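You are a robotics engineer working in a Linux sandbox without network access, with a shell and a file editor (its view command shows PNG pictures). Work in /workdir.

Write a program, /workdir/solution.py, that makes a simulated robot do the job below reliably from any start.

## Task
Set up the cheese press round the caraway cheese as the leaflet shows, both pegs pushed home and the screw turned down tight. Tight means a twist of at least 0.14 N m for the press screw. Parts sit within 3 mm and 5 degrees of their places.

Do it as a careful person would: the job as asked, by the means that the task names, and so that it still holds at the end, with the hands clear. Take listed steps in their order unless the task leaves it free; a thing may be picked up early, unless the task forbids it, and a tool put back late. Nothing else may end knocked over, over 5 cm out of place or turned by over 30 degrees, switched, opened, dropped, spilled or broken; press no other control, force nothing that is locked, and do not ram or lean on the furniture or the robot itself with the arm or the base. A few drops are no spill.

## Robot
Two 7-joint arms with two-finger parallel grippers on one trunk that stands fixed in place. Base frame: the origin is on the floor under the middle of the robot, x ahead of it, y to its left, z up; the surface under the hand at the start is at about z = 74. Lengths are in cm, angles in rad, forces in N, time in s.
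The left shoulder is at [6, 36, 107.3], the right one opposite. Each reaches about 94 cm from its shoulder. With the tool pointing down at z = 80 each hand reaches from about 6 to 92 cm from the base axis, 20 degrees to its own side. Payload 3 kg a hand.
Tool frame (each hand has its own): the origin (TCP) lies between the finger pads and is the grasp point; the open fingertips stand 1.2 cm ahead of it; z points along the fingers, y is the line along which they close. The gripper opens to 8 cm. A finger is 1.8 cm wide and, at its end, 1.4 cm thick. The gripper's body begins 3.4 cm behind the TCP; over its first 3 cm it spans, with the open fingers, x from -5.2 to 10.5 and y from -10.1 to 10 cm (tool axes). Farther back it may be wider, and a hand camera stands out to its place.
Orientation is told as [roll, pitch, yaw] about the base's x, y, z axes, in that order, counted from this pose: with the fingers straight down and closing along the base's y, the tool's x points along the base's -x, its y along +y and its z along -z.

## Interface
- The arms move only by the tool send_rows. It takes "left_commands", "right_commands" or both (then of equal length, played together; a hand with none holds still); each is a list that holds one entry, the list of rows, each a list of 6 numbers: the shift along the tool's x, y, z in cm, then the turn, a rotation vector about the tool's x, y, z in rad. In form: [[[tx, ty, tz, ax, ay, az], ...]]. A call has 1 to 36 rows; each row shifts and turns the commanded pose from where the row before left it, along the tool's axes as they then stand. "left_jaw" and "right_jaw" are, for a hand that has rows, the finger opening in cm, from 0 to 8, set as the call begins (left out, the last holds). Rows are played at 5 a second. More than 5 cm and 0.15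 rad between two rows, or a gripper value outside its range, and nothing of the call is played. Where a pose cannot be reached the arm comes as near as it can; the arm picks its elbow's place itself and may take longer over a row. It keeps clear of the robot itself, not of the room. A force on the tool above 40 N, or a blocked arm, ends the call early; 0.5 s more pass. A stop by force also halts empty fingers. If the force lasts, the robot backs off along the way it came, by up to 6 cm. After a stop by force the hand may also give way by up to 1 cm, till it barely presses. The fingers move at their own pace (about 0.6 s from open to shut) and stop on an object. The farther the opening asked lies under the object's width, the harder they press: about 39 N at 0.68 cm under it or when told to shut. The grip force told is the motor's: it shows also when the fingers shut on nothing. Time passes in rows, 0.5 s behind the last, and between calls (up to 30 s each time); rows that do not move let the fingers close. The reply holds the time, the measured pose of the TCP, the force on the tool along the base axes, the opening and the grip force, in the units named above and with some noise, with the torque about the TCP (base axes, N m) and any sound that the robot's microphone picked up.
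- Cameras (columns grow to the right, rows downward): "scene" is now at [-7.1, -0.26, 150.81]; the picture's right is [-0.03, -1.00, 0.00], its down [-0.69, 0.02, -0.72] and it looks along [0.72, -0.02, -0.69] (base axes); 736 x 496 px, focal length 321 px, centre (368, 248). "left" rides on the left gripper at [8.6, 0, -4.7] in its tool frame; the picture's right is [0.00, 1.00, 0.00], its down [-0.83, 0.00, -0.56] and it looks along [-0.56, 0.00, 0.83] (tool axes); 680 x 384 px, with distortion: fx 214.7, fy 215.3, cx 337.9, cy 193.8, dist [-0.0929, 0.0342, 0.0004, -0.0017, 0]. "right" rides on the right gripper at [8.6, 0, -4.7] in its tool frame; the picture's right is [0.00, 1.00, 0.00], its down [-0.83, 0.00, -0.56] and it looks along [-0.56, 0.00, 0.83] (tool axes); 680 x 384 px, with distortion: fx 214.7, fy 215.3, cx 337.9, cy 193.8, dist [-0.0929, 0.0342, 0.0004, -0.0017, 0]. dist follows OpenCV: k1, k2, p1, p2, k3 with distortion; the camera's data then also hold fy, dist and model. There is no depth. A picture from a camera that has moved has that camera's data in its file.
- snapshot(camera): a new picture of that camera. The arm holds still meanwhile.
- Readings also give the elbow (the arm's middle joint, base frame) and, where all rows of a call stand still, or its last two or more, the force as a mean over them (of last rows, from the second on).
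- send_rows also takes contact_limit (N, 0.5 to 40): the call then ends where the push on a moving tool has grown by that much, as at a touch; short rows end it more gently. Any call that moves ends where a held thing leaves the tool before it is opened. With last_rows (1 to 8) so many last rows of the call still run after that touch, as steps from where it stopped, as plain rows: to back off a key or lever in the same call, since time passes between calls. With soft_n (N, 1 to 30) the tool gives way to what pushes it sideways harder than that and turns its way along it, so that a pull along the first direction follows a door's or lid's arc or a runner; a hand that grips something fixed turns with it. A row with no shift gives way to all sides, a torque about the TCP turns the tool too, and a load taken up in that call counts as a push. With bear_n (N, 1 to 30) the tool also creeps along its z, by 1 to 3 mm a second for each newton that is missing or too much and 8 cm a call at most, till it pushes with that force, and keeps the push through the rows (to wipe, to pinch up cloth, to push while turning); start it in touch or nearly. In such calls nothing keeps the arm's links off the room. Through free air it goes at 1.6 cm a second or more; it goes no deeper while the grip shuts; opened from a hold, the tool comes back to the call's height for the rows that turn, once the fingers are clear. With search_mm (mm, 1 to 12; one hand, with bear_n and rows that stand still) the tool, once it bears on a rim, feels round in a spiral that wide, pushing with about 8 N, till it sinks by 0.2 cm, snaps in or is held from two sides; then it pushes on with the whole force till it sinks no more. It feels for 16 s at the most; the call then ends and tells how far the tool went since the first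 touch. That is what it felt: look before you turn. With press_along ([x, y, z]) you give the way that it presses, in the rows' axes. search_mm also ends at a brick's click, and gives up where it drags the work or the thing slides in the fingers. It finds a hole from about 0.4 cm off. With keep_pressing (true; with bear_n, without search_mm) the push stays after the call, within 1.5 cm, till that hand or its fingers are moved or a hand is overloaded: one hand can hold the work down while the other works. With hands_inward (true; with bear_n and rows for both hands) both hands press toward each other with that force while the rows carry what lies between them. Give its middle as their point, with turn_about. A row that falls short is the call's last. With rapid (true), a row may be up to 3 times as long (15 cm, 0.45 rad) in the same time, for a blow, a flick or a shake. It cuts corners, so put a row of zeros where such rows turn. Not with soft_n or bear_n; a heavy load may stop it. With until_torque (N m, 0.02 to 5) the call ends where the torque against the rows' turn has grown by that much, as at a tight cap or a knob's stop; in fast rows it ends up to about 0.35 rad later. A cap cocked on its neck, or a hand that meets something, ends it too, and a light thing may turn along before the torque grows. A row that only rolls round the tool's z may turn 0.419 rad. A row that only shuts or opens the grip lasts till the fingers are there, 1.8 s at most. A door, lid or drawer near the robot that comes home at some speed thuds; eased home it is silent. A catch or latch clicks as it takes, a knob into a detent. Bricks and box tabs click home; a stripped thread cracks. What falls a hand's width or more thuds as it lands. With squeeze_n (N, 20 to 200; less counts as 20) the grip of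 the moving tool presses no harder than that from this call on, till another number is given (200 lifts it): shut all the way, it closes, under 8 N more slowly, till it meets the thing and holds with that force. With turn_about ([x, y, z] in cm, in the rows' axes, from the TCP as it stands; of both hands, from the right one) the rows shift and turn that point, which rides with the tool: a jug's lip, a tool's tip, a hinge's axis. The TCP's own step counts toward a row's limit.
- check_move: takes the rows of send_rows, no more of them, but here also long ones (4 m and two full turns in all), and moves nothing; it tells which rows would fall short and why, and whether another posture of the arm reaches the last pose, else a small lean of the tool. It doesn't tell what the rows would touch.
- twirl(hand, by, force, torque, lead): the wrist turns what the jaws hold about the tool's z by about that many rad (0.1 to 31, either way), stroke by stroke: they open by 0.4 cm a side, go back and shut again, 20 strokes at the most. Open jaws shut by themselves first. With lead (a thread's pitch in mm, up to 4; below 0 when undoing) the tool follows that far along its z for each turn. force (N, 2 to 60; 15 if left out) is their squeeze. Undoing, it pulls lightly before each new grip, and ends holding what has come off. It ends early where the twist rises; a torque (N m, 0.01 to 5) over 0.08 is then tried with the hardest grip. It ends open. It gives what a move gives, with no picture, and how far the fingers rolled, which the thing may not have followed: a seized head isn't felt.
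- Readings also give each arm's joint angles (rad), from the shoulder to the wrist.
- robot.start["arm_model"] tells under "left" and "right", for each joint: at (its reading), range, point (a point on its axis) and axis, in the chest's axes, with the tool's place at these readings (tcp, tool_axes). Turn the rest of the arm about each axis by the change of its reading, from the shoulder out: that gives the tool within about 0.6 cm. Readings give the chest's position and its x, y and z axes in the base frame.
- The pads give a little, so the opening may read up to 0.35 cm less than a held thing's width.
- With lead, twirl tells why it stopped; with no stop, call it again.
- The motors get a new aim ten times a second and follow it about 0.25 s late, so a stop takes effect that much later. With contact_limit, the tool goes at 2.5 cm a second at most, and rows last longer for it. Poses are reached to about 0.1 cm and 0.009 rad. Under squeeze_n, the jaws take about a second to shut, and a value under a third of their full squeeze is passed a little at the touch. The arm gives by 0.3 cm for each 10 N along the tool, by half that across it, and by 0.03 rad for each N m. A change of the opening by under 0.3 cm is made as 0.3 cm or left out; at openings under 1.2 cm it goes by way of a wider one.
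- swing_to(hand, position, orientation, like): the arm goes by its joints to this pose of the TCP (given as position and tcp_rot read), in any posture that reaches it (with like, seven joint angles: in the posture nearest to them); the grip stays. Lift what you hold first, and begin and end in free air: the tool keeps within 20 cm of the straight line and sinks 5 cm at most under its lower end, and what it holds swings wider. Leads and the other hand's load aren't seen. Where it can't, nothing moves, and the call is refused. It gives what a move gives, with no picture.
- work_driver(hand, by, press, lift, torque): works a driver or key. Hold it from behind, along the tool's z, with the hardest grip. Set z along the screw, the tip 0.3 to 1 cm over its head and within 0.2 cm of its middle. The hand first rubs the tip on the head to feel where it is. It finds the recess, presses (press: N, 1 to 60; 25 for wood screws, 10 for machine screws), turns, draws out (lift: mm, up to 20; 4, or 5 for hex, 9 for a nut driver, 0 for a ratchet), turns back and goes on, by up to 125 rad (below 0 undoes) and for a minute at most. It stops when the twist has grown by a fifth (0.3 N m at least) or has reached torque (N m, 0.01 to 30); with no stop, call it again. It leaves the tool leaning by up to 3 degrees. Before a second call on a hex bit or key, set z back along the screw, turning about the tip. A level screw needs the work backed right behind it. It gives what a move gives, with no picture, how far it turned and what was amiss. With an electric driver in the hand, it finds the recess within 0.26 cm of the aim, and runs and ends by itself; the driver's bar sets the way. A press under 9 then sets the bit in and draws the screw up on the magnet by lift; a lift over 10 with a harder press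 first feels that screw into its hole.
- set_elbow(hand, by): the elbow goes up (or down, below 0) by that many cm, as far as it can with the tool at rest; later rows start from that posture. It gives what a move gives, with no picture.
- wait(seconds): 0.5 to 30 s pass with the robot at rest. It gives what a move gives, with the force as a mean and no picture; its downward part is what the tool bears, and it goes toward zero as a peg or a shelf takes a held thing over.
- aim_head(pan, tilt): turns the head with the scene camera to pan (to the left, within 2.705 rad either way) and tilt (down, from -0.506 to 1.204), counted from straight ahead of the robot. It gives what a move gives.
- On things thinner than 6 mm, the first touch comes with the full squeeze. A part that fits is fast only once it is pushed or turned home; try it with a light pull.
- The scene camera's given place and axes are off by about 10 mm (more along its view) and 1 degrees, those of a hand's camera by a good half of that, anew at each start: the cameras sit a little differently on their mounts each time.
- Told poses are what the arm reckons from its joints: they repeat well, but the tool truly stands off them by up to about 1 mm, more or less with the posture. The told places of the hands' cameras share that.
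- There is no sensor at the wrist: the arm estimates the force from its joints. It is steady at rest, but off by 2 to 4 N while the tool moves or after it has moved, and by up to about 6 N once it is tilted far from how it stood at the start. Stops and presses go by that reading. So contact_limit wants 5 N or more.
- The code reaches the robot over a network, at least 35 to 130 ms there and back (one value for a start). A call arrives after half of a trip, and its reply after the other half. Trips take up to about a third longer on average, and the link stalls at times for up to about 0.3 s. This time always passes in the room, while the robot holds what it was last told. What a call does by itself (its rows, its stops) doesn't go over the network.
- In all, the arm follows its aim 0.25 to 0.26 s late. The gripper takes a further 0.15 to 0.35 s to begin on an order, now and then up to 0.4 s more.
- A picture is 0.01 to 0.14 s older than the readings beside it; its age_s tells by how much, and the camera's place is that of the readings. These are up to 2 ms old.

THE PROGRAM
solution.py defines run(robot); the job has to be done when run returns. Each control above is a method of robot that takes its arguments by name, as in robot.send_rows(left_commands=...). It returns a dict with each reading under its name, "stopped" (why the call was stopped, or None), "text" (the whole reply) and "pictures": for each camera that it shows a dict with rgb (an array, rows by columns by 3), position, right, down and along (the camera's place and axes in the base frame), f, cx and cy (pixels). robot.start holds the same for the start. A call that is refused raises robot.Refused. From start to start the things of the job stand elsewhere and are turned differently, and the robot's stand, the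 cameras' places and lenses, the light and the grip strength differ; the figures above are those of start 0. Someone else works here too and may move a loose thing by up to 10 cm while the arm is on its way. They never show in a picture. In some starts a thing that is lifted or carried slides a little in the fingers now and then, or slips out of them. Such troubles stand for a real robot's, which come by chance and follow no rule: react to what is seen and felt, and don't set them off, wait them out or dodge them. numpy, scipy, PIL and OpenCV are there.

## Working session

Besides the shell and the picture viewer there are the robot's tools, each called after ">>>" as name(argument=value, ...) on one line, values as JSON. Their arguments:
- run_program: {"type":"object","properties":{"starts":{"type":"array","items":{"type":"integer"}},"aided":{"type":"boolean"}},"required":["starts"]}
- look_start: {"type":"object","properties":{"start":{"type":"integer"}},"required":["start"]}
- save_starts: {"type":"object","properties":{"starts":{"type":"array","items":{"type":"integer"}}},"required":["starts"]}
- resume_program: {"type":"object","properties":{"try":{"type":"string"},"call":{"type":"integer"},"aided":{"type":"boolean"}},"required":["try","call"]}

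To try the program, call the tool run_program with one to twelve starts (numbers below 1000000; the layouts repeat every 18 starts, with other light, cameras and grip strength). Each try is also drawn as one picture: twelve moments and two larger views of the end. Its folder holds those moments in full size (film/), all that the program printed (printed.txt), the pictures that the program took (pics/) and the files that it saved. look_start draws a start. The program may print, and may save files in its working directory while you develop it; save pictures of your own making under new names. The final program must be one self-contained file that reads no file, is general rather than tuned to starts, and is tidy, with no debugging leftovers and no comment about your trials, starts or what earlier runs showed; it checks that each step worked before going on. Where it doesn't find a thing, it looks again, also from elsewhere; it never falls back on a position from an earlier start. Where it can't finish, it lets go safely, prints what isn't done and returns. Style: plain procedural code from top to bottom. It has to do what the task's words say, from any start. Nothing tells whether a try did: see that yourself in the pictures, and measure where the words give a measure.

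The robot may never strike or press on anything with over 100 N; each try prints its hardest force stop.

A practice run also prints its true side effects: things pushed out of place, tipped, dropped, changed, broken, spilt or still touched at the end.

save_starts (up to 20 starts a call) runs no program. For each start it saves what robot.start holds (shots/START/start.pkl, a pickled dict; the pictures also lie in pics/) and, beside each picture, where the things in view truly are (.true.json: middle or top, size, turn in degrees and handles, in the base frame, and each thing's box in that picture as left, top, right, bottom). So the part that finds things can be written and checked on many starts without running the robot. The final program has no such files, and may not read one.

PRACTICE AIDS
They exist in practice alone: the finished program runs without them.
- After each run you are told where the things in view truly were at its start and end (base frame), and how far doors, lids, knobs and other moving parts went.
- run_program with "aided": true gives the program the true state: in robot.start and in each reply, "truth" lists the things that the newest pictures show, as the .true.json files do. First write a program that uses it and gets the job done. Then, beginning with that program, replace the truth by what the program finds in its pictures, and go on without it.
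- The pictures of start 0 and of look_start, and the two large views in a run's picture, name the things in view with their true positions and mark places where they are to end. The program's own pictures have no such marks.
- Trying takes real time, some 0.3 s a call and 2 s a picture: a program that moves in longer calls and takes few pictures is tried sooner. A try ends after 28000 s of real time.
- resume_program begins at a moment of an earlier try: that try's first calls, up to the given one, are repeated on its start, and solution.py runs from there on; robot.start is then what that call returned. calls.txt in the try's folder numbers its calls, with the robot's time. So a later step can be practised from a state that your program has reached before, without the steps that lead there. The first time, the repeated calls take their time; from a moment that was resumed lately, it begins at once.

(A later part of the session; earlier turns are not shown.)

```bash
cd /workdir && sed -n 1,420p solution.py
```

```text
"""Sets up the cheese press: finds the parts with the hand cameras and fits them in the leaflet's order."""
from contextlib import suppress
from itertools import product

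import cv2
import numpy as np
from scipy.ndimage import map_coordinates
from scipy.spatial import ConvexHull
from scipy.spatial.transform import Rotation


class Record:
    def __init__(self, **fields):
        self.__dict__.update(fields)


class Mishap(Exception):
    """Something went otherwise than planned; it can be tried again."""


class Stuck(Exception):
    """The job can't be finished."""


# ---------------------------------------------------------------- poses (4 x 4, cm)

X, Y, Z = np.eye(3)
norm = np.linalg.norm


def frame(t=(0, 0, 0), R=None):
    T = np.eye(4)
    T[:3, 3] = t
    if R is not None:
        T[:3, :3] = R
    return T


def shift(x=0.0, y=0.0, z=0.0):
    return frame((x, y, z))


def turn(axis, angle):
    return frame(R=Rotation.from_rotvec(np.asarray(axis, float) * angle).as_matrix())


def twist(d):
    return frame(d[:3], Rotation.from_rotvec(d[3:]).as_matrix())


def untwist(T):
    return np.r_[T[:3, 3], Rotation.from_matrix(T[:3, :3]).as_rotvec()]


def inv(T):
    return frame(-T[:3, :3].T @ T[:3, 3], T[:3, :3].T)


def place(T, points):
    return np.asarray(points, float) @ T[:3, :3].T + T[:3, 3]


def unit(v):
    return v / np.maximum(norm(v, axis=-1, keepdims=True), 1e-9)


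def dot(a, b):
    return (a * b).sum(-1)


def angle_between(a, b):
    return float(np.arccos(np.clip(unit(a) @ unit(b), -1, 1)))


def heading(v):
    return float(np.arctan2(v[1], v[0]))


def wrap(angle):
    return (angle + np.pi) % (2 * np.pi) - np.pi


# ---------------------------------------------------------------- shapes


def box(x0, x1, y0, y1, z0, z1):
    return np.array([[x, y, z] for x in (x0, x1) for y in (y0, y1) for z in (z0, z1)], float)


def circle(radius, z, x=0.0, y=0.0, sides=24):
    a = np.arange(sides) * 2 * np.pi / sides
    return np.c_[x + radius * np.cos(a), y + radius * np.sin(a), np.full(sides, z)]


def oblong(half_x, half_y, z, x=0.0, y=0.0):
    return np.array([[x + a * half_x, y + b * half_y, z] for a, b in ((1, 1), (-1, 1), (-1, -1), (1, -1))])


def prism(outline, half_y):
    return np.array([[x, y, z] for x, z in outline for y in (-half_y, half_y)])


def lathe(profile, x=0.0, y=0.0):
    return np.vstack([circle(r, z, x, y) for r, z in profile])


def thinned(points, spacing):
    return points[np.unique(np.round(points / spacing), axis=0, return_index=True)[1]]


def make_shape(solids, rims=(), spacing=0.2):
    """A body of convex solids, with its edges sampled. Rims are further edges, each (loop, face normal)."""
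    edges, planes = [], []
    for corners in solids:
        hull = ConvexHull(corners)
        planes.append(np.unique(hull.equations.round(5), axis=0))
        for i, neighbours in enumerate(hull.neighbors):
            for k, j in enumerate(neighbours):
                n1, n2 = hull.equations[i, :3], hull.equations[j, :3]
                if j > i and n1 @ n2 < 0.9999:
                    edges.append((*corners[np.delete(hull.simplices[i], k)], n1, n2, n1 @ n2 < 0.6))
    for loop, normal in rims:
        edges += [(a, b, normal, normal, True) for a, b in zip(loop, np.roll(loop, 1, 0))]
    return shape_of(planes, np.vstack(solids), *sampled(edges, spacing))


def sampled(edges, spacing):
    """Points along edges, each edge given by its ends, the normals of its two faces, and whether it is sharp."""
    samples = []
    for a, b, n1, n2, sharp in edges:
        count = max(1, int(norm(b - a) / spacing))
        samples += [(a + (b - a) * (i + 0.5) / count, (b - a) / count, n1, n2, sharp) for i in range(count)]
    return map(np.array, zip(*samples))


def shape_of(planes, corners, points, along, n1, n2, sharp):
    middle = (corners.min(0) + corners.max(0)) / 2
    return Record(planes=planes, corners=corners, points=points, along=along, n1=n1, n2=n2, sharp=sharp, middle=middle,
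                  radius=norm(corners - middle, axis=1).max(), probes=thinned(np.vstack([corners, points]), 0.5))


def joined(bodies):
    """One shape of several bodies, each a (shape, pose)."""
    parts = [(place(T, s.corners), place(T, s.points), *(v @ T[:3, :3].T for v in (s.along, s.n1, s.n2)), s.sharp)
             for s, T in bodies]
    return shape_of([p @ inv(T) for s, T in bodies for p in s.planes], *map(np.concatenate, zip(*parts)))


def distance(shape, points):
    """Signed distance of points, given in the shape's frame; too short rather than too long."""
    return np.min([(points @ p[:, :3].T + p[:, 3]).max(1) for p in shape.planes], axis=0)


def within(points, bodies, margin):
    """Which points lie inside one of the bodies, each a (shape, pose) grown by margin."""
    inside = np.zeros(len(points), bool)
    for shape, T in bodies:
        local = place(inv(T), points)
        near = np.flatnonzero(norm(local - shape.middle, axis=1) < shape.radius + margin)
        inside[near] |= distance(shape, local[near]) < margin
    return inside


def gap(moving, standing, enough=1.5):
    """Least distance between two groups of (shape, pose), told up to enough."""
    for shape, T in moving:
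        for other, U in standing:
            there = inv(U) @ T
            if distance(other, place(there, [shape.middle]))[0] - shape.radius < enough:
                enough = min(enough, distance(other, place(there, shape.probes)).min(),
                             distance(shape, place(inv(there), other.probes)).min())
    return enough


# ---------------------------------------------------------------- the robot

HANDS = ("left", "right")
DOWN = frame(R=np.diag([-1.0, 1.0, -1.0]))
SIDE = {"left": 1, "right": -1}
SHOULDER = {"left": np.array([6, 36, 107.3]), "right": np.array([6, -36, 107.3])}
UPPER_ARM, FOREARM, FOREARM_CRANK, FLANGE, WRIST_OFFSET = 32.65, 39.25, 0.212, 21.0, 8.8
MOST_FOLD = 47.0
MID_SPIN, HALF_SPIN = {"left": -0.785, "right": 0.785}, 2.86
PARKED = {"left": shift(40, 38, 103) @ DOWN, "right": shift(40, -38, 103) @ DOWN}
MOUNT = shift(8.6, 0, -4.7) @ turn(Y, -0.596) @ turn(Z, np.pi / 2)
MOUNT_SPREAD = (0.01, 0.01, 0.01, 0.015, 0.015, 0.015)

arms = Record(robot=None, reading=None, mount={}, balance={})


def rounded(radius, height, edge):
    return [(radius - edge, 0), (radius - 0.3 * edge, 0.3 * edge), (radius, edge), (radius, height - edge),
            (radius - 0.3 * edge, height - 0.3 * edge), (radius - edge, height)]


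# Tool frame. A finger's pad lies in y = 0.
FINGER = make_shape([box(-0.95, 0.95, 0, 1.45, -1.0, 1.2),
                     np.vstack([oblong(1.0, 0.7, -0.8, 0, 0.8), oblong(1.2, 1.0, -2.6, 0, 1.7),
                                oblong(1.2, 1.3, -3.5, 0, 1.5)])])
PAD = box(-0.954, 0.954, 4.35, 4.882, -0.537, 0.893)  # of the wide open hand; four of its edges show clearly
PAD_EDGES = [side * ([[0.88, 0.12], [0.12, 0.88]] @ PAD[ends])
             for ends in ([6, 7], [2, 6], [5, 7], [0, 2]) for side in ((1, 1, 1), (1, -1, 1))]
PADS = shape_of([], PAD, *sampled([(a, b, X, X, True) for a, b in PAD_EDGES], 0.08))
PALM = make_shape([box(-2.1, 2.1, -10.2, 10.2, -10, -3.4), box(-5.3, -2, -1.9, 1.9, -9.3, -5.3),
                   prism([(7.6, -6.3), (9.8, -5.0), (11.2, -6.9), (8.9, -8.4)], 1.6),
                   prism([(2, -10.5), (2, -9.3), (8, -6.8), (8.5, -7.8)], 0.7),
                   box(-5, 5, -5, 5, -24, -10)], spacing=0.5)

# Each part's frame has its origin at its lower end; the part goes into its seat along -z.
BASE = make_shape([box(-3.6, 3.58, -11, 11, 0, 5.19), box(-9.79, -3.6, -11, 11, 0, 1.56),
                   *[lathe([(0.35, 5.19), (0.35, 5.75), (0.15, 6.0)], 0, y) for y in (5.2, -5.2)]],
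                  [(oblong(0.73, 0.96, 5.19, 0, y), Z) for y in (8, -8)]
                  + [(circle(r, 2.08, -6.73), Z) for r in (2.33, 2.77)])
CUP = make_shape([lathe([(2.13, 0), (2.51, 3.03)])])
DRAIN = make_shape([box(-2.89, 2.89, -6.2, 6.2, 0, 1.17), box(-4.98, -2.89, -0.99, 0.99, 0, 0.93)],
                   [(circle(0.46, 1.17, 0, y), Z) for y in (5.2, -5.2)])
POST = make_shape([box(-0.63, 0.63, -0.87, 0.87, 0, 2.5), box(-1.17, 1.17, -1.17, 1.17, 2.5, 9.1),
                   box(-0.63, 0.63, -0.87, 0.87, 9.1, 12.78)],
                  [(circle(0.43, s * 0.63, 0, 11.38)[:, [2, 0, 1]], s * X) for s in (1, -1)])
CHEESE = make_shape([np.vstack([lathe(rounded(1.3, 3.4, 0.52), s * x, y)
                                for s in (1, -1) for x, y in ((1.55, 3.4), (0.165, -3.4))])])
LID = make_shape([box(-2.89, 2.89, -10.4, 10.4, 0, 1.17)], [(oblong(1.34, 1.34, 1.17, 0, y), Z) for y in (8, -8)])
BAR = make_shape([box(-1.79, 1.79, -10.4, 10.4, 0, 1.77)],
                 [(oblong(0.74, 0.98, 1.77, 0, y), Z) for y in (8, -8)] + [(circle(0.81, 1.77), Z)])
PEG = make_shape([lathe([(0.17, 0), (0.385, 0.5), (0.385, 4.42)]), lathe([(0.695, 4.42), (0.695, 5.85), (0.55, 6)])])
SCREW = make_shape([lathe([(0.45, 0), (0.7, 0.3), (0.7, 2.6)]), lathe([(1.17, 2.6), (1.17, 3.2)]),
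                    np.vstack([box(-2.45, 2.45, -0.46, 0.46, 3.44, 4.96), box(-2.21, 2.21, -0.7, 0.7, 3.44, 4.96),
                               box(-2.21, 2.21, -0.46, 0.46, 3.2, 5.2)])])

HOLE, BORE = (0, 0, 11.38), (0, 0, 1.77)

# The work board, its rack, battens, cradles and rests, and the table, in the frame of the base that is held on it.
BOARD = make_shape([box(-15, 13, -35, 35, -1.2, 0)], spacing=50)
CRADLE = [box(-9.4, -6.5, -0.85, -0.5, 0, 1.7), box(-9.4, -6.5, 0.5, 0.85, 0, 1.7), box(-12.2, -11.4, -0.45, 0.45, 0, 0.9)]
RESTS = [box(x0, x1, y - 0.4, y + 0.4, 0, 0.8)
         for x0, x1, pair in ((-10, -5, (20, 27)), (-0.5, 2.5, (18.5, 28.5)), (6, 11, (18.5, 28.5))) for y in pair]
FIXTURES = make_shape([box(6, 10, -32.5, -14, 0, 2.6), box(-10.8, 4.6, -12, 12, 0, 0.7), *RESTS,
                       *(piece + y * Y for piece in CRADLE for y in (-17, -24))], spacing=0.5)
TABLE = make_shape([box(-45, 30, -60, 60, -9, -1.2)], spacing=50)
LEAFLET = make_shape([np.vstack([oblong(10, 21, 0, 10), oblong(3.3, 21, 26.5, 16.7)])], spacing=0.5)

# Colours as they look when the base's wood is balanced to BASE_COLOUR. The last group is the background.
WOOD, WHITE, RED = range(3)
BASE_COLOUR = np.array([180, 132, 80])
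PALETTE = [[(175, 130, 82), (124, 86, 47), (212, 175, 124), (205, 190, 135), (84, 60, 32)],
           [(215, 200, 175), (235, 232, 225), (114, 108, 107), (95, 87, 77)],
           [(138, 81, 66), (135, 66, 46), (90, 40, 28)],
           [(70, 48, 35), (89, 69, 59), (105, 88, 82), (120, 135, 110), (70, 84, 62), (28, 22, 18)]]

SAME = np.eye(4)
HALF_TURN = [SAME, turn(Z, np.pi)]
ALL_ROUND = [turn(Z, a) for a in np.arange(24) * np.pi / 12]
ON_SIDE, UPSIDE_DOWN = turn(X, np.pi / 2), turn(X, np.pi)

# Variants of taking or leaving a part: a turn of the part, a skew of the hand that the closing fingers put right, a cost.
PLAIN = [(SAME, SAME, 0)]
SKEWED = PLAIN + [(SAME, turn(axis, a), 1.0) for axis in (X, Z) for a in (-0.2, 0.2)]
SPUN = PLAIN + [(turn(Z, a), SAME, 2.5) for a in np.arange(1, 6) * np.pi / 6]
PLAYS = (1.6, 1.1, 0.7)
PAD_SPOTS = [(x, z) for x in (0, -0.5, 0.5) for z in (0, 0.45, 0.75)] + [(0, 0.95)]


def about(z, axis, angle):
    return shift(z=z) @ turn(axis, angle) @ shift(z=-z)


def fingers_at(T, width):
    return [(FINGER, T @ turn(Z, side) @ shift(y=width / 2)) for side in (0, np.pi)]


def hand_at(T, width):
    return [(PALM, T), *fingers_at(T, width)]


def make_grips(shape, sites, most_lean):
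    """Tool poses in a part's frame. A site is a point, the axis along which the fingers close, the width and a cost."""
    grips = []
    for point, closing, width, cost in sites:
        outline = np.vstack([place(T, body.corners) for body, T in hand_at(SAME, width + PLAYS[-1])])
        for lean, side, (x, z) in product(np.radians(range(-most_lean, most_lean + 1, 10)), HALF_TURN, PAD_SPOTS):
            T = frame(point, np.c_[np.cross(Z, closing), closing, -Z]) @ turn(Y, lean) @ side @ shift(-x, 0, -z)
            if gap(fingers_at(T, width + 0.5), [(shape, SAME)]) > 0.1 and gap([(PALM, T)], [(shape, SAME)]) > 0.4:
                grips.append(Record(pose=T, width=width, outline=outline, cost=cost + 0.8 * x ** 2 + z ** 3))
    return grips


def along_board(height, width, *offsets):
    """Sites on a board, at these offsets from its middle. The first is the best, the others are for tight spots."""
    return [((0, y, height), X, width, 2.0 * i) for i, offset in enumerate(offsets) for y in sorted({-offset, offset})]


def make_kind(shape, colour, sites=(), steady=(SAME,), unsteady=(), turns=(SAME,), likes=(), sway=1.0, patch=None):
    """What there is to know about a sort of part.

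    steady, unsteady: the ways it can lie. turns: turns that leave it the same.
    likes: turns after which it looks much the same. patch: the piece of it that has the colour."""
    patch, rests = patch or shape, [*steady, *unsteady]
    points = np.random.default_rng(0).uniform(patch.corners.min(0) - 1, patch.corners.max(0) + 1, (20000, 3))
    depth = distance(patch, points)
    halo = points[(depth > 0.4) & (depth < 0.9)][:160]
    outward = unit(np.array([distance(patch, halo + 0.01 * e) - distance(patch, halo) for e in (X, Y, Z)]).T)
    return Record(shape=shape, colour=colour, steady=steady, rests=rests, turns=turns, likes=likes, sway=sway,
                  takings=SKEWED if shape.radius < 4.2 else PLAIN, leavings=SPUN if shape is SCREW else PLAIN,
                  grips=make_grips(shape, sites, 170 if unsteady else 40),
                  spread=np.array([1, 1, 1, 0.3 * sway + 0.0005, 0.3 * sway + 0.0005, 0.3]),
                  core=points[depth < -0.1][:80], halo=halo, outward=outward, middle=patch.middle)


KINDS = {
    "base": make_kind(BASE, WOOD, sway=0),
    "leaflet": make_kind(LEAFLET, WHITE, sway=0, patch=make_shape([box(0.2, 1.4, -21, 21, 0, 0.8)])),
    "cup": make_kind(CUP, WHITE, [((0, 0, 2.5), Y, 5.0, 0)], [SAME, turn(X, 1.45)], [SAME, UPSIDE_DOWN], ALL_ROUND,
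                     [about(1.5, axis, a) for axis in (X, Y) for a in (-0.6, 0.6, np.pi)]),
    "drain board": make_kind(DRAIN, WOOD, along_board(1.0, 5.78, 2.5, 5), likes=[turn(Z, np.pi)]),
    "post": make_kind(POST, WOOD, [((0, 0, 11.2), Y, 1.74, 0), ((0, 0, 11.2), X, 1.26, 0.3),
                                   ((0, 0, 7.8), Y, 2.34, 0), ((0, 0, 7.8), X, 2.34, 0)],
                      [ON_SIDE, turn(Y, np.pi / 2)], [SAME], HALF_TURN,
                      [about(5.8, X, np.pi)] + [turn(Z, a * np.pi / 4) for a in (1, 2, 3)]),
    "cheese": make_kind(CHEESE, WHITE, [((0, y, 2.4), X, 4.8 + 0.4 * y, 0.1 * (y - 0.5) ** 2) for y in (0.5, -0.3, -1)]),
    "pressing board": make_kind(LID, WOOD, along_board(1.0, 5.78, 0, 4.5, 9), turns=HALF_TURN),
    "crossbar": make_kind(BAR, WOOD, along_board(1.2, 3.58, 0, 4.5, 9), turns=HALF_TURN),
    "peg": make_kind(PEG, RED, [((0, 0, 5.3), Y, 1.39, 0)], [turn(X, 1.5)], [ON_SIDE], ALL_ROUND, [about(3, X, np.pi)]),
    "screw": make_kind(SCREW, RED, [((0, 0, 4.55), Y, 1.4, 0), ((0, 0, 4.2), X, 5.0, 0.3),
                                    ((0, 0, 1.4), X, 1.4, 0.5), ((0, 0, 2.2), X, 2.35, 1.0)],
                       [turn(X, 1.8)], [SAME, UPSIDE_DOWN], HALF_TURN),
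}


# ---------------------------------------------------------------- pictures and edges


def make_view(hand, picture):
    image = cv2.GaussianBlur(picture["rgb"].astype(np.float32), (0, 0), 0.7)
    return Record(hand=hand, tool=tool(hand), fingers=fingers_at(tool(hand), opening(hand)), image=image,
                  focal=np.array([picture["f"], picture["fy"]]), centre=np.array([picture["cx"], picture["cy"]]),
                  dist=picture["dist"], colours=None)


def camera(view):
    return view.tool @ arms.mount[view.hand]


def project(view, points):
    """Pixels of points given in the camera's own frame."""
    x, y = np.clip(points[:, :2] / np.maximum(points[:, 2:], 1e-3), -4, 4).T
    k1, k2, p1, p2, k3 = view.dist
    r2 = x * x + y * y
    gain = 1 + r2 * (k1 + r2 * (k2 + r2 * k3))
    return view.centre + view.focal * np.c_[x * gain + 2 * p1 * x * y + p2 * (r2 + 2 * x * x),
                                            y * gain + p1 * (r2 + 2 * y * y) + 2 * p2 * x * y]


def in_picture(view, pixels):
    return np.all((pixels > 3) & (pixels < np.array(view.image.shape[1::-1]) - 4), axis=1)


def hidden(eye, points, bodies, slack):
    """Which points lie behind or inside one of the bodies, each a (shape, pose) shrunk by slack."""
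    covered = np.zeros(len(points), bool)
    for shape, T in bodies:
        local = place(inv(T), points)
        rays = place(inv(T), eye) - local
        nearest = np.clip(((shape.middle - local) * rays).sum(1) / (rays * rays).sum(1), 0, 1)
        near = np.flatnonzero(norm(local + nearest[:, None] * rays - shape.middle, axis=1) < shape.radius - slack)
        for planes in shape.planes if len(near) else ():
            depth = local[near] @ planes[:, :3].T + planes[:, 3] + slack
            rate = rays[near] @ planes[:, :3].T + 1e-9
            enter = np.where(rate < 0, -depth / rate, 0).max(1, initial=0)
            leave = np.where(rate > 0, -depth / rate, 1).min(1, initial=1)
            covered[near] |= enter < leave
    return covered


def in_sight(view, points, bodies):
    """Which points are in the picture with neither the fingers nor one of the bodies before them."""
    T = camera(view)
    local = place(inv(T), points)
    seen = in_picture(view, project(view, local)) & (local[:, 2] > 2)
    seen[seen] = ~(hidden(T[:3, 3], points[seen], bodies, 0.04) | hidden(T[:3, 3], points[seen], view.fingers, -0.15))
    return seen


def sample(image, pixels):
    pixels = pixels.astype(np.float32)
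    return cv2.remap(image, pixels[..., 0], pixels[..., 1], cv2.INTER_LINEAR, borderMode=cv2.BORDER_REPLICATE)


def match_edges(view, shape, T, others, sweep, reach):
    """Pair the visible edge samples with edges in the picture: shifted by up to sweep pixels as a whole,
    and then by up to reach pixels each."""
    to_camera = inv(camera(view)) @ T
    sight = unit(inv(to_camera)[:3, 3] - shape.points)
    f1, f2 = (shape.n1 * sight).sum(1), (shape.n2 * sight).sum(1)
    index = np.flatnonzero(np.where(shape.sharp, np.maximum(f1, f2) > 0.3, f1 * f2 < 0))
    index = index[in_sight(view, place(T, shape.points[index]), [(shape, T), *others])]
    if len(index) < 5:
        return None
    points = shape.points[index]
    pixels = project(view, place(to_camera, points))
    along = project(view, place(to_camera, points + shape.along[index])) - pixels
    length = np.minimum(norm(along, axis=1), 4)
    along = unit(along)
    normals = along[:, ::-1] * [1, -1]

    offsets = np.arange(-sweep - reach - 1.5, sweep + reach + 1.6, 0.5)
    line = pixels[:, None] + offsets[:, None] * normals[:, None]
    profile = sum(sample(view.image, line + k * along[:, None]) for k in (-1, 0, 1)) / 3
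    slope = norm(profile[:, 2:] - profile[:, :-2], axis=2)
    rows, offsets = np.arange(len(points)), offsets[1:-1]

    shifts = np.mgrid[-sweep:sweep + 1, -sweep:sweep + 1].reshape(2, -1).T
    shifts = shifts[norm(shifts, axis=1) <= sweep]
    votes = np.sqrt(slope)[rows, np.round(2 * (shifts @ normals.T - offsets[0])).astype(int)] @ length
    expected = normals @ shifts[np.argmax(votes * (1 - 0.1 * norm(shifts, axis=1) / (sweep + 1)))]

    away = (offsets[1:-1] - expected[:, None]) / reach
    peak = (slope[:, 1:-1] >= slope[:, :-2]) & (slope[:, 1:-1] >= slope[:, 2:]) & (np.abs(away) <= 1)
    merit = peak * np.sqrt(slope[:, 1:-1]) * np.exp(-0.8 * away ** 2)
    best = merit.argmax(1) + 1
    before, top, after = slope[rows, best - 1], slope[rows, best], slope[rows, best + 1]
```

>>> run_program(starts=[144,145,146,147,148,149])

```text
start 144: the program ran to its end; ended at 802 s after 406 calls; force stops 0; side effects: none; picture: runs/054_start144/film.png
truly, at the start (base frame, cm): whey cup middle [65.0, -28.0, 76.7], turned -90.0 degrees; drain board middle [56.4, 24.5, 76.6], turned -90.0 degrees; press post middle [73.0, -15.5, 81.7], turned -90.0 degrees; press post middle [73.0, -22.0, 81.7], turned -90.0 degrees; caraway cheese middle [65.0, -18.0, 76.9], turned -90.0 degrees; pressing board middle [73.5, 24.5, 76.6], turned -90.0 degrees; press crossbar middle [66.0, 24.5, 76.9], turned -90.0 degrees; press peg middle [55.5, -16.0, 76.8], turned -90.0 degrees; press peg middle [55.5, -23.0, 76.8], turned -90.0 degrees; press screw middle [75.5, -38.1, 75.3], turned 11.0 degrees; cheese press base middle [61.9, 1.0, 78.2], turned -90.0 degrees; dark work board middle [64.0, 1.0, 75.9], turned -90.0 degrees
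truly, at the end (base frame, cm): whey cup middle [58.4, 1.1, 78.3], turned -129.0 degrees; drain board middle [63.9, 1.0, 81.0], turned -90.0 degrees; press post middle [65.1, 9.0, 84.3], turned -90.0 degrees; press post middle [65.0, -7.1, 84.3], turned -90.0 degrees; caraway cheese middle [65.0, 0.9, 83.3], turned -90.0 degrees; pressing board middle [65.0, 1.0, 85.6], turned -90.0 degrees; press crossbar middle [65.1, 0.9, 87.9], turned -91.0 degrees; press peg middle [64.7, 9.0, 89.2], turned -88.0 degrees; press peg middle [64.5, -7.1, 89.2], turned -91.0 degrees; press screw middle [65.1, 0.9, 88.8], turned -151.0 degrees
truly, parts that move: work kitchen light switch turns from 0 (shut) to 14 (open) degrees: 14 at the start, 14 to 14 on the way, 14 at the end
screw: turned down with a twist of 0.58 N m
The press is set up and tight.

start 145: the program ran to its end; ended at 898 s after 473 calls; force stops 0; side effects: none; picture: runs/054_start145/film.png
truly, at the start (base frame, cm): whey cup middle [74.1, -35.4, 76.2], turned 100.0 degrees; drain board middle [61.4, 24.5, 76.6], turned -90.0 degrees; press post middle [78.0, -15.5, 81.7], turned -90.0 degrees; press post middle [78.0, -22.0, 81.7], turned -90.0 degrees; caraway cheese middle [70.0, -18.0, 76.9], turned -90.0 degrees; pressing board middle [78.5, 24.5, 76.6], turned -90.0 degrees; press crossbar middle [71.0, 24.5, 76.9], turned -90.0 degrees; press peg middle [60.5, -16.0, 76.8], turned -90.0 degrees; press peg middle [60.5, -23.0, 76.8], turned -90.0 degrees; press screw middle [78.0, -29.0, 77.8], turned 0.0 degrees; cheese press base middle [66.9, 1.0, 78.2], turned -90.0 degrees; dark work board middle [69.0, 1.0, 75.9], turned -90.0 degrees
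truly, at the end (base frame, cm): whey cup middle [63.3, 0.9, 78.3], turned -137.0 degrees; drain board middle [69.0, 1.0, 81.0], turned -90.0 degrees; press post middle [70.0, 8.9, 84.3], turned -90.0 degrees; press post middle [69.9, -7.1, 84.3], turned -90.0 degrees; caraway cheese middle [70.0, 1.0, 83.3], turned -90.0 degrees; pressing board middle [70.0, 0.9, 85.6], turned -91.0 degrees; press crossbar middle [70.0, 1.0, 87.9], turned -91.0 degrees; press peg middle [69.6, 8.9, 89.2], turned -89.0 degrees; press peg middle [69.3, -7.1, 89.2], turned -89.0 degrees; press screw middle [70.0, 1.0, 88.8], turned 89.0 degrees
truly, parts that move: hall light switch turns from 0 (shut) to 14 (open) degrees: 14 at the start, 14 to 14 on the way, 14 at the end
cup: the cup is not where it was
screw: turned down with a twist of 0.60 N m
The press is set up and tight.

start 146: the program ran to its end; ended at 1056 s after 572 calls; force stops 0; side effects: none; picture: runs/054_start146/film.png
truly, at the start (base frame, cm): whey cup middle [73.3, -25.8, 76.1], turned -7.0 degrees; drain board middle [61.4, 34.5, 76.6], turned -90.0 degrees; press post middle [78.0, -5.5, 81.7], turned -90.0 degrees; press post middle [78.0, -12.0, 81.7], turned -90.0 degrees; caraway cheese middle [70.0, -8.0, 76.9], turned -90.0 degrees; pressing board middle [78.5, 34.5, 76.6], turned -90.0 degrees; press crossbar middle [71.0, 34.5, 76.9], turned -90.0 degrees; press peg middle [60.5, -6.0, 76.8], turned -90.0 degrees; press peg middle [60.5, -13.0, 76.8], turned -90.0 degrees; press screw middle [80.7, -17.2, 77.8], turned 137.0 degrees; cheese press base middle [66.9, 11.0, 78.2], turned -90.0 degrees; dark work board middle [69.0, 11.0, 75.9], turned -90.0 degrees
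truly, at the end (base frame, cm): whey cup middle [63.4, 11.1, 78.3], turned 71.0 degrees; drain board middle [69.0, 11.0, 81.0], turned -90.0 degrees; press post middle [70.1, 18.9, 84.3], turned -91.0 degrees; press post middle [69.9, 2.9, 84.3], turned -91.0 degrees; caraway cheese middle [70.1, 11.0, 83.3], turned -90.0 degrees; pressing board middle [70.0, 10.9, 85.6], turned -91.0 degrees; press crossbar middle [70.0, 11.0, 87.9], turned -91.0 degrees; press peg middle [69.4, 19.0, 89.2], turned -90.0 degrees; press peg middle [69.4, 3.0, 89.2], turned -92.0 degrees; press screw middle [70.0, 11.0, 88.8], turned -76.0 degrees
truly, parts that move: hall light switch turns from 0 (shut) to 14 (open) degrees: 14 at the start, 14 to 14 on the way, 14 at the end
peg: the peg does not go in
screw: turned down with a twist of 0.69 N m
The press is set up and tight.

start 147: the program ran to its end; ended at 846 s after 441 calls; force stops 0; side effects: none; picture: runs/054_start147/film.png
truly, at the start (base frame, cm): whey cup middle [65.0, -18.0, 76.7], turned -90.0 degrees; drain board middle [56.4, 34.5, 76.6], turned -90.0 degrees; press post middle [73.0, -5.5, 81.7], turned -90.0 degrees; press post middle [73.0, -12.0, 81.7], turned -90.0 degrees; caraway cheese middle [65.0, -8.0, 76.9], turned -90.0 degrees; pressing board middle [73.5, 34.5, 76.6], turned -90.0 degrees; press crossbar middle [66.0, 34.5, 76.9], turned -90.0 degrees; press peg middle [55.5, -6.0, 76.8], turned -90.0 degrees; press peg middle [55.5, -13.0, 76.8], turned -90.0 degrees; press screw middle [75.0, -24.5, 76.4], turned -3.0 degrees; cheese press base middle [61.9, 11.0, 78.2], turned -90.0 degrees; dark work board middle [64.0, 11.0, 75.9], turned -90.0 degrees
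truly, at the end (base frame, cm): whey cup middle [58.3, 11.0, 78.3], turned -125.0 degrees; drain board middle [64.0, 11.1, 81.0], turned -90.0 degrees; press post middle [65.1, 19.0, 84.3], turned -90.0 degrees; press post middle [64.9, 3.0, 84.3], turned -91.0 degrees; caraway cheese middle [65.1, 11.0, 83.3], turned -90.0 degrees; pressing board middle [65.0, 11.0, 85.6], turned -91.0 degrees; press crossbar middle [65.0, 11.0, 87.9], turned -91.0 degrees; press peg middle [64.7, 19.0, 89.2], turned -92.0 degrees; press peg middle [64.4, 3.0, 89.2], turned -91.0 degrees; press screw middle [65.0, 11.0, 88.8], turned 89.0 degrees; cheese press base middle [61.9, 11.0, 78.2], turned -90.0 degrees
truly, parts that move: hall light switch turns from 0 (shut) to 14 (open) degrees: 14 at the start, 14 to 14 on the way, 14 at the end
screw: turned down with a twist of 0.64 N m
The press is set up and tight.

start 148: the program ran to its end; ended at 980 s after 534 calls; force stops 0; side effects: none; picture: runs/054_start148/film.png
truly, at the start (base frame, cm): whey cup middle [79.7, -28.1, 75.5], turned 123.0 degrees; drain board middle [66.4, 34.5, 76.6], turned -90.0 degrees; press post middle [83.0, -5.5, 81.7], turned -90.0 degrees; press post middle [83.0, -12.0, 81.7], turned -90.0 degrees; caraway cheese middle [75.0, -8.0, 76.9], turned -90.0 degrees; pressing board middle [83.5, 34.5, 76.6], turned -90.0 degrees; press crossbar middle [76.0, 34.5, 76.9], turned -90.0 degrees; press peg middle [65.5, -6.0, 76.8], turned -90.0 degrees; press peg middle [65.5, -13.0, 76.8], turned -90.0 degrees; press screw middle [76.2, -21.4, 76.5], turned -86.0 degrees; cheese press base middle [71.9, 11.0, 78.2], turned -90.0 degrees; dark work board middle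 [74.0, 11.0, 75.9], turned -90.0 degrees
truly, at the end (base frame, cm): whey cup middle [68.3, 11.0, 78.3], turned 76.0 degrees; drain board middle [73.9, 11.1, 81.0], turned -90.0 degrees; press post middle [75.1, 18.9, 84.3], turned -91.0 degrees; press post middle [74.9, 2.9, 84.3], turned -91.0 degrees; caraway cheese middle [74.9, 10.8, 83.3], turned -90.0 degrees; pressing board middle [75.0, 11.0, 85.6], turned -91.0 degrees; press crossbar middle [75.0, 11.0, 87.9], turned -91.0 degrees; press peg middle [74.5, 18.9, 89.2], turned -89.0 degrees; press peg middle [74.3, 2.9, 89.2], turned -92.0 degrees; press screw middle [75.0, 11.0, 88.8], turned 89.0 degrees
screw: turned down with a twist of 0.66 N m
screw: turned down with a twist of 0.58 N m
The press is set up and tight.

start 149: the program ran to its end; ended at 932 s after 489 calls; force stops 0; side effects: none; picture: runs/054_start149/film.png
truly, at the start (base frame, cm): whey cup middle [75.0, -18.0, 76.7], turned -90.0 degrees; drain board middle [66.4, 34.5, 76.6], turned -90.0 degrees; press post middle [83.0, -5.5, 81.7], turned -90.0 degrees; press post middle [83.0, -12.0, 81.7], turned -90.0 degrees; caraway cheese middle [75.0, -8.0, 76.9], turned -90.0 degrees; pressing board middle [83.5, 34.5, 76.6], turned -90.0 degrees; press crossbar middle [76.0, 34.5, 76.9], turned -90.0 degrees; press peg middle [65.5, -6.0, 76.8], turned -90.0 degrees; press peg middle [65.5, -13.0, 76.8], turned -90.0 degrees; press screw middle [82.9, -31.0, 76.6], turned -77.0 degrees; cheese press base middle [71.9, 11.0, 78.2], turned -90.0 degrees; dark work board middle [74.0, 11.0, 75.9], turned -90.0 degrees
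truly, at the end (base frame, cm): whey cup middle [68.3, 11.1, 78.3], turned -112.0 degrees; drain board middle [74.0, 11.0, 81.0], turned -90.0 degrees; press post middle [75.0, 19.0, 84.3], turned -91.0 degrees; press post middle [74.9, 3.0, 84.3], turned -91.0 degrees; caraway cheese middle [75.0, 10.9, 83.3], turned -89.0 degrees; pressing board middle [75.0, 11.0, 85.6], turned -90.0 degrees; press crossbar middle [74.9, 11.1, 87.9], turned -91.0 degrees; press peg middle [74.5, 19.0, 89.2], turned -90.0 degrees; press peg middle [74.3, 3.0, 89.2], turned -90.0 degrees; press screw middle [74.9, 11.1, 88.8], turned 89.0 degrees
screw: turned down with a twist of 0.56 N m
The press is set up and tight.
```

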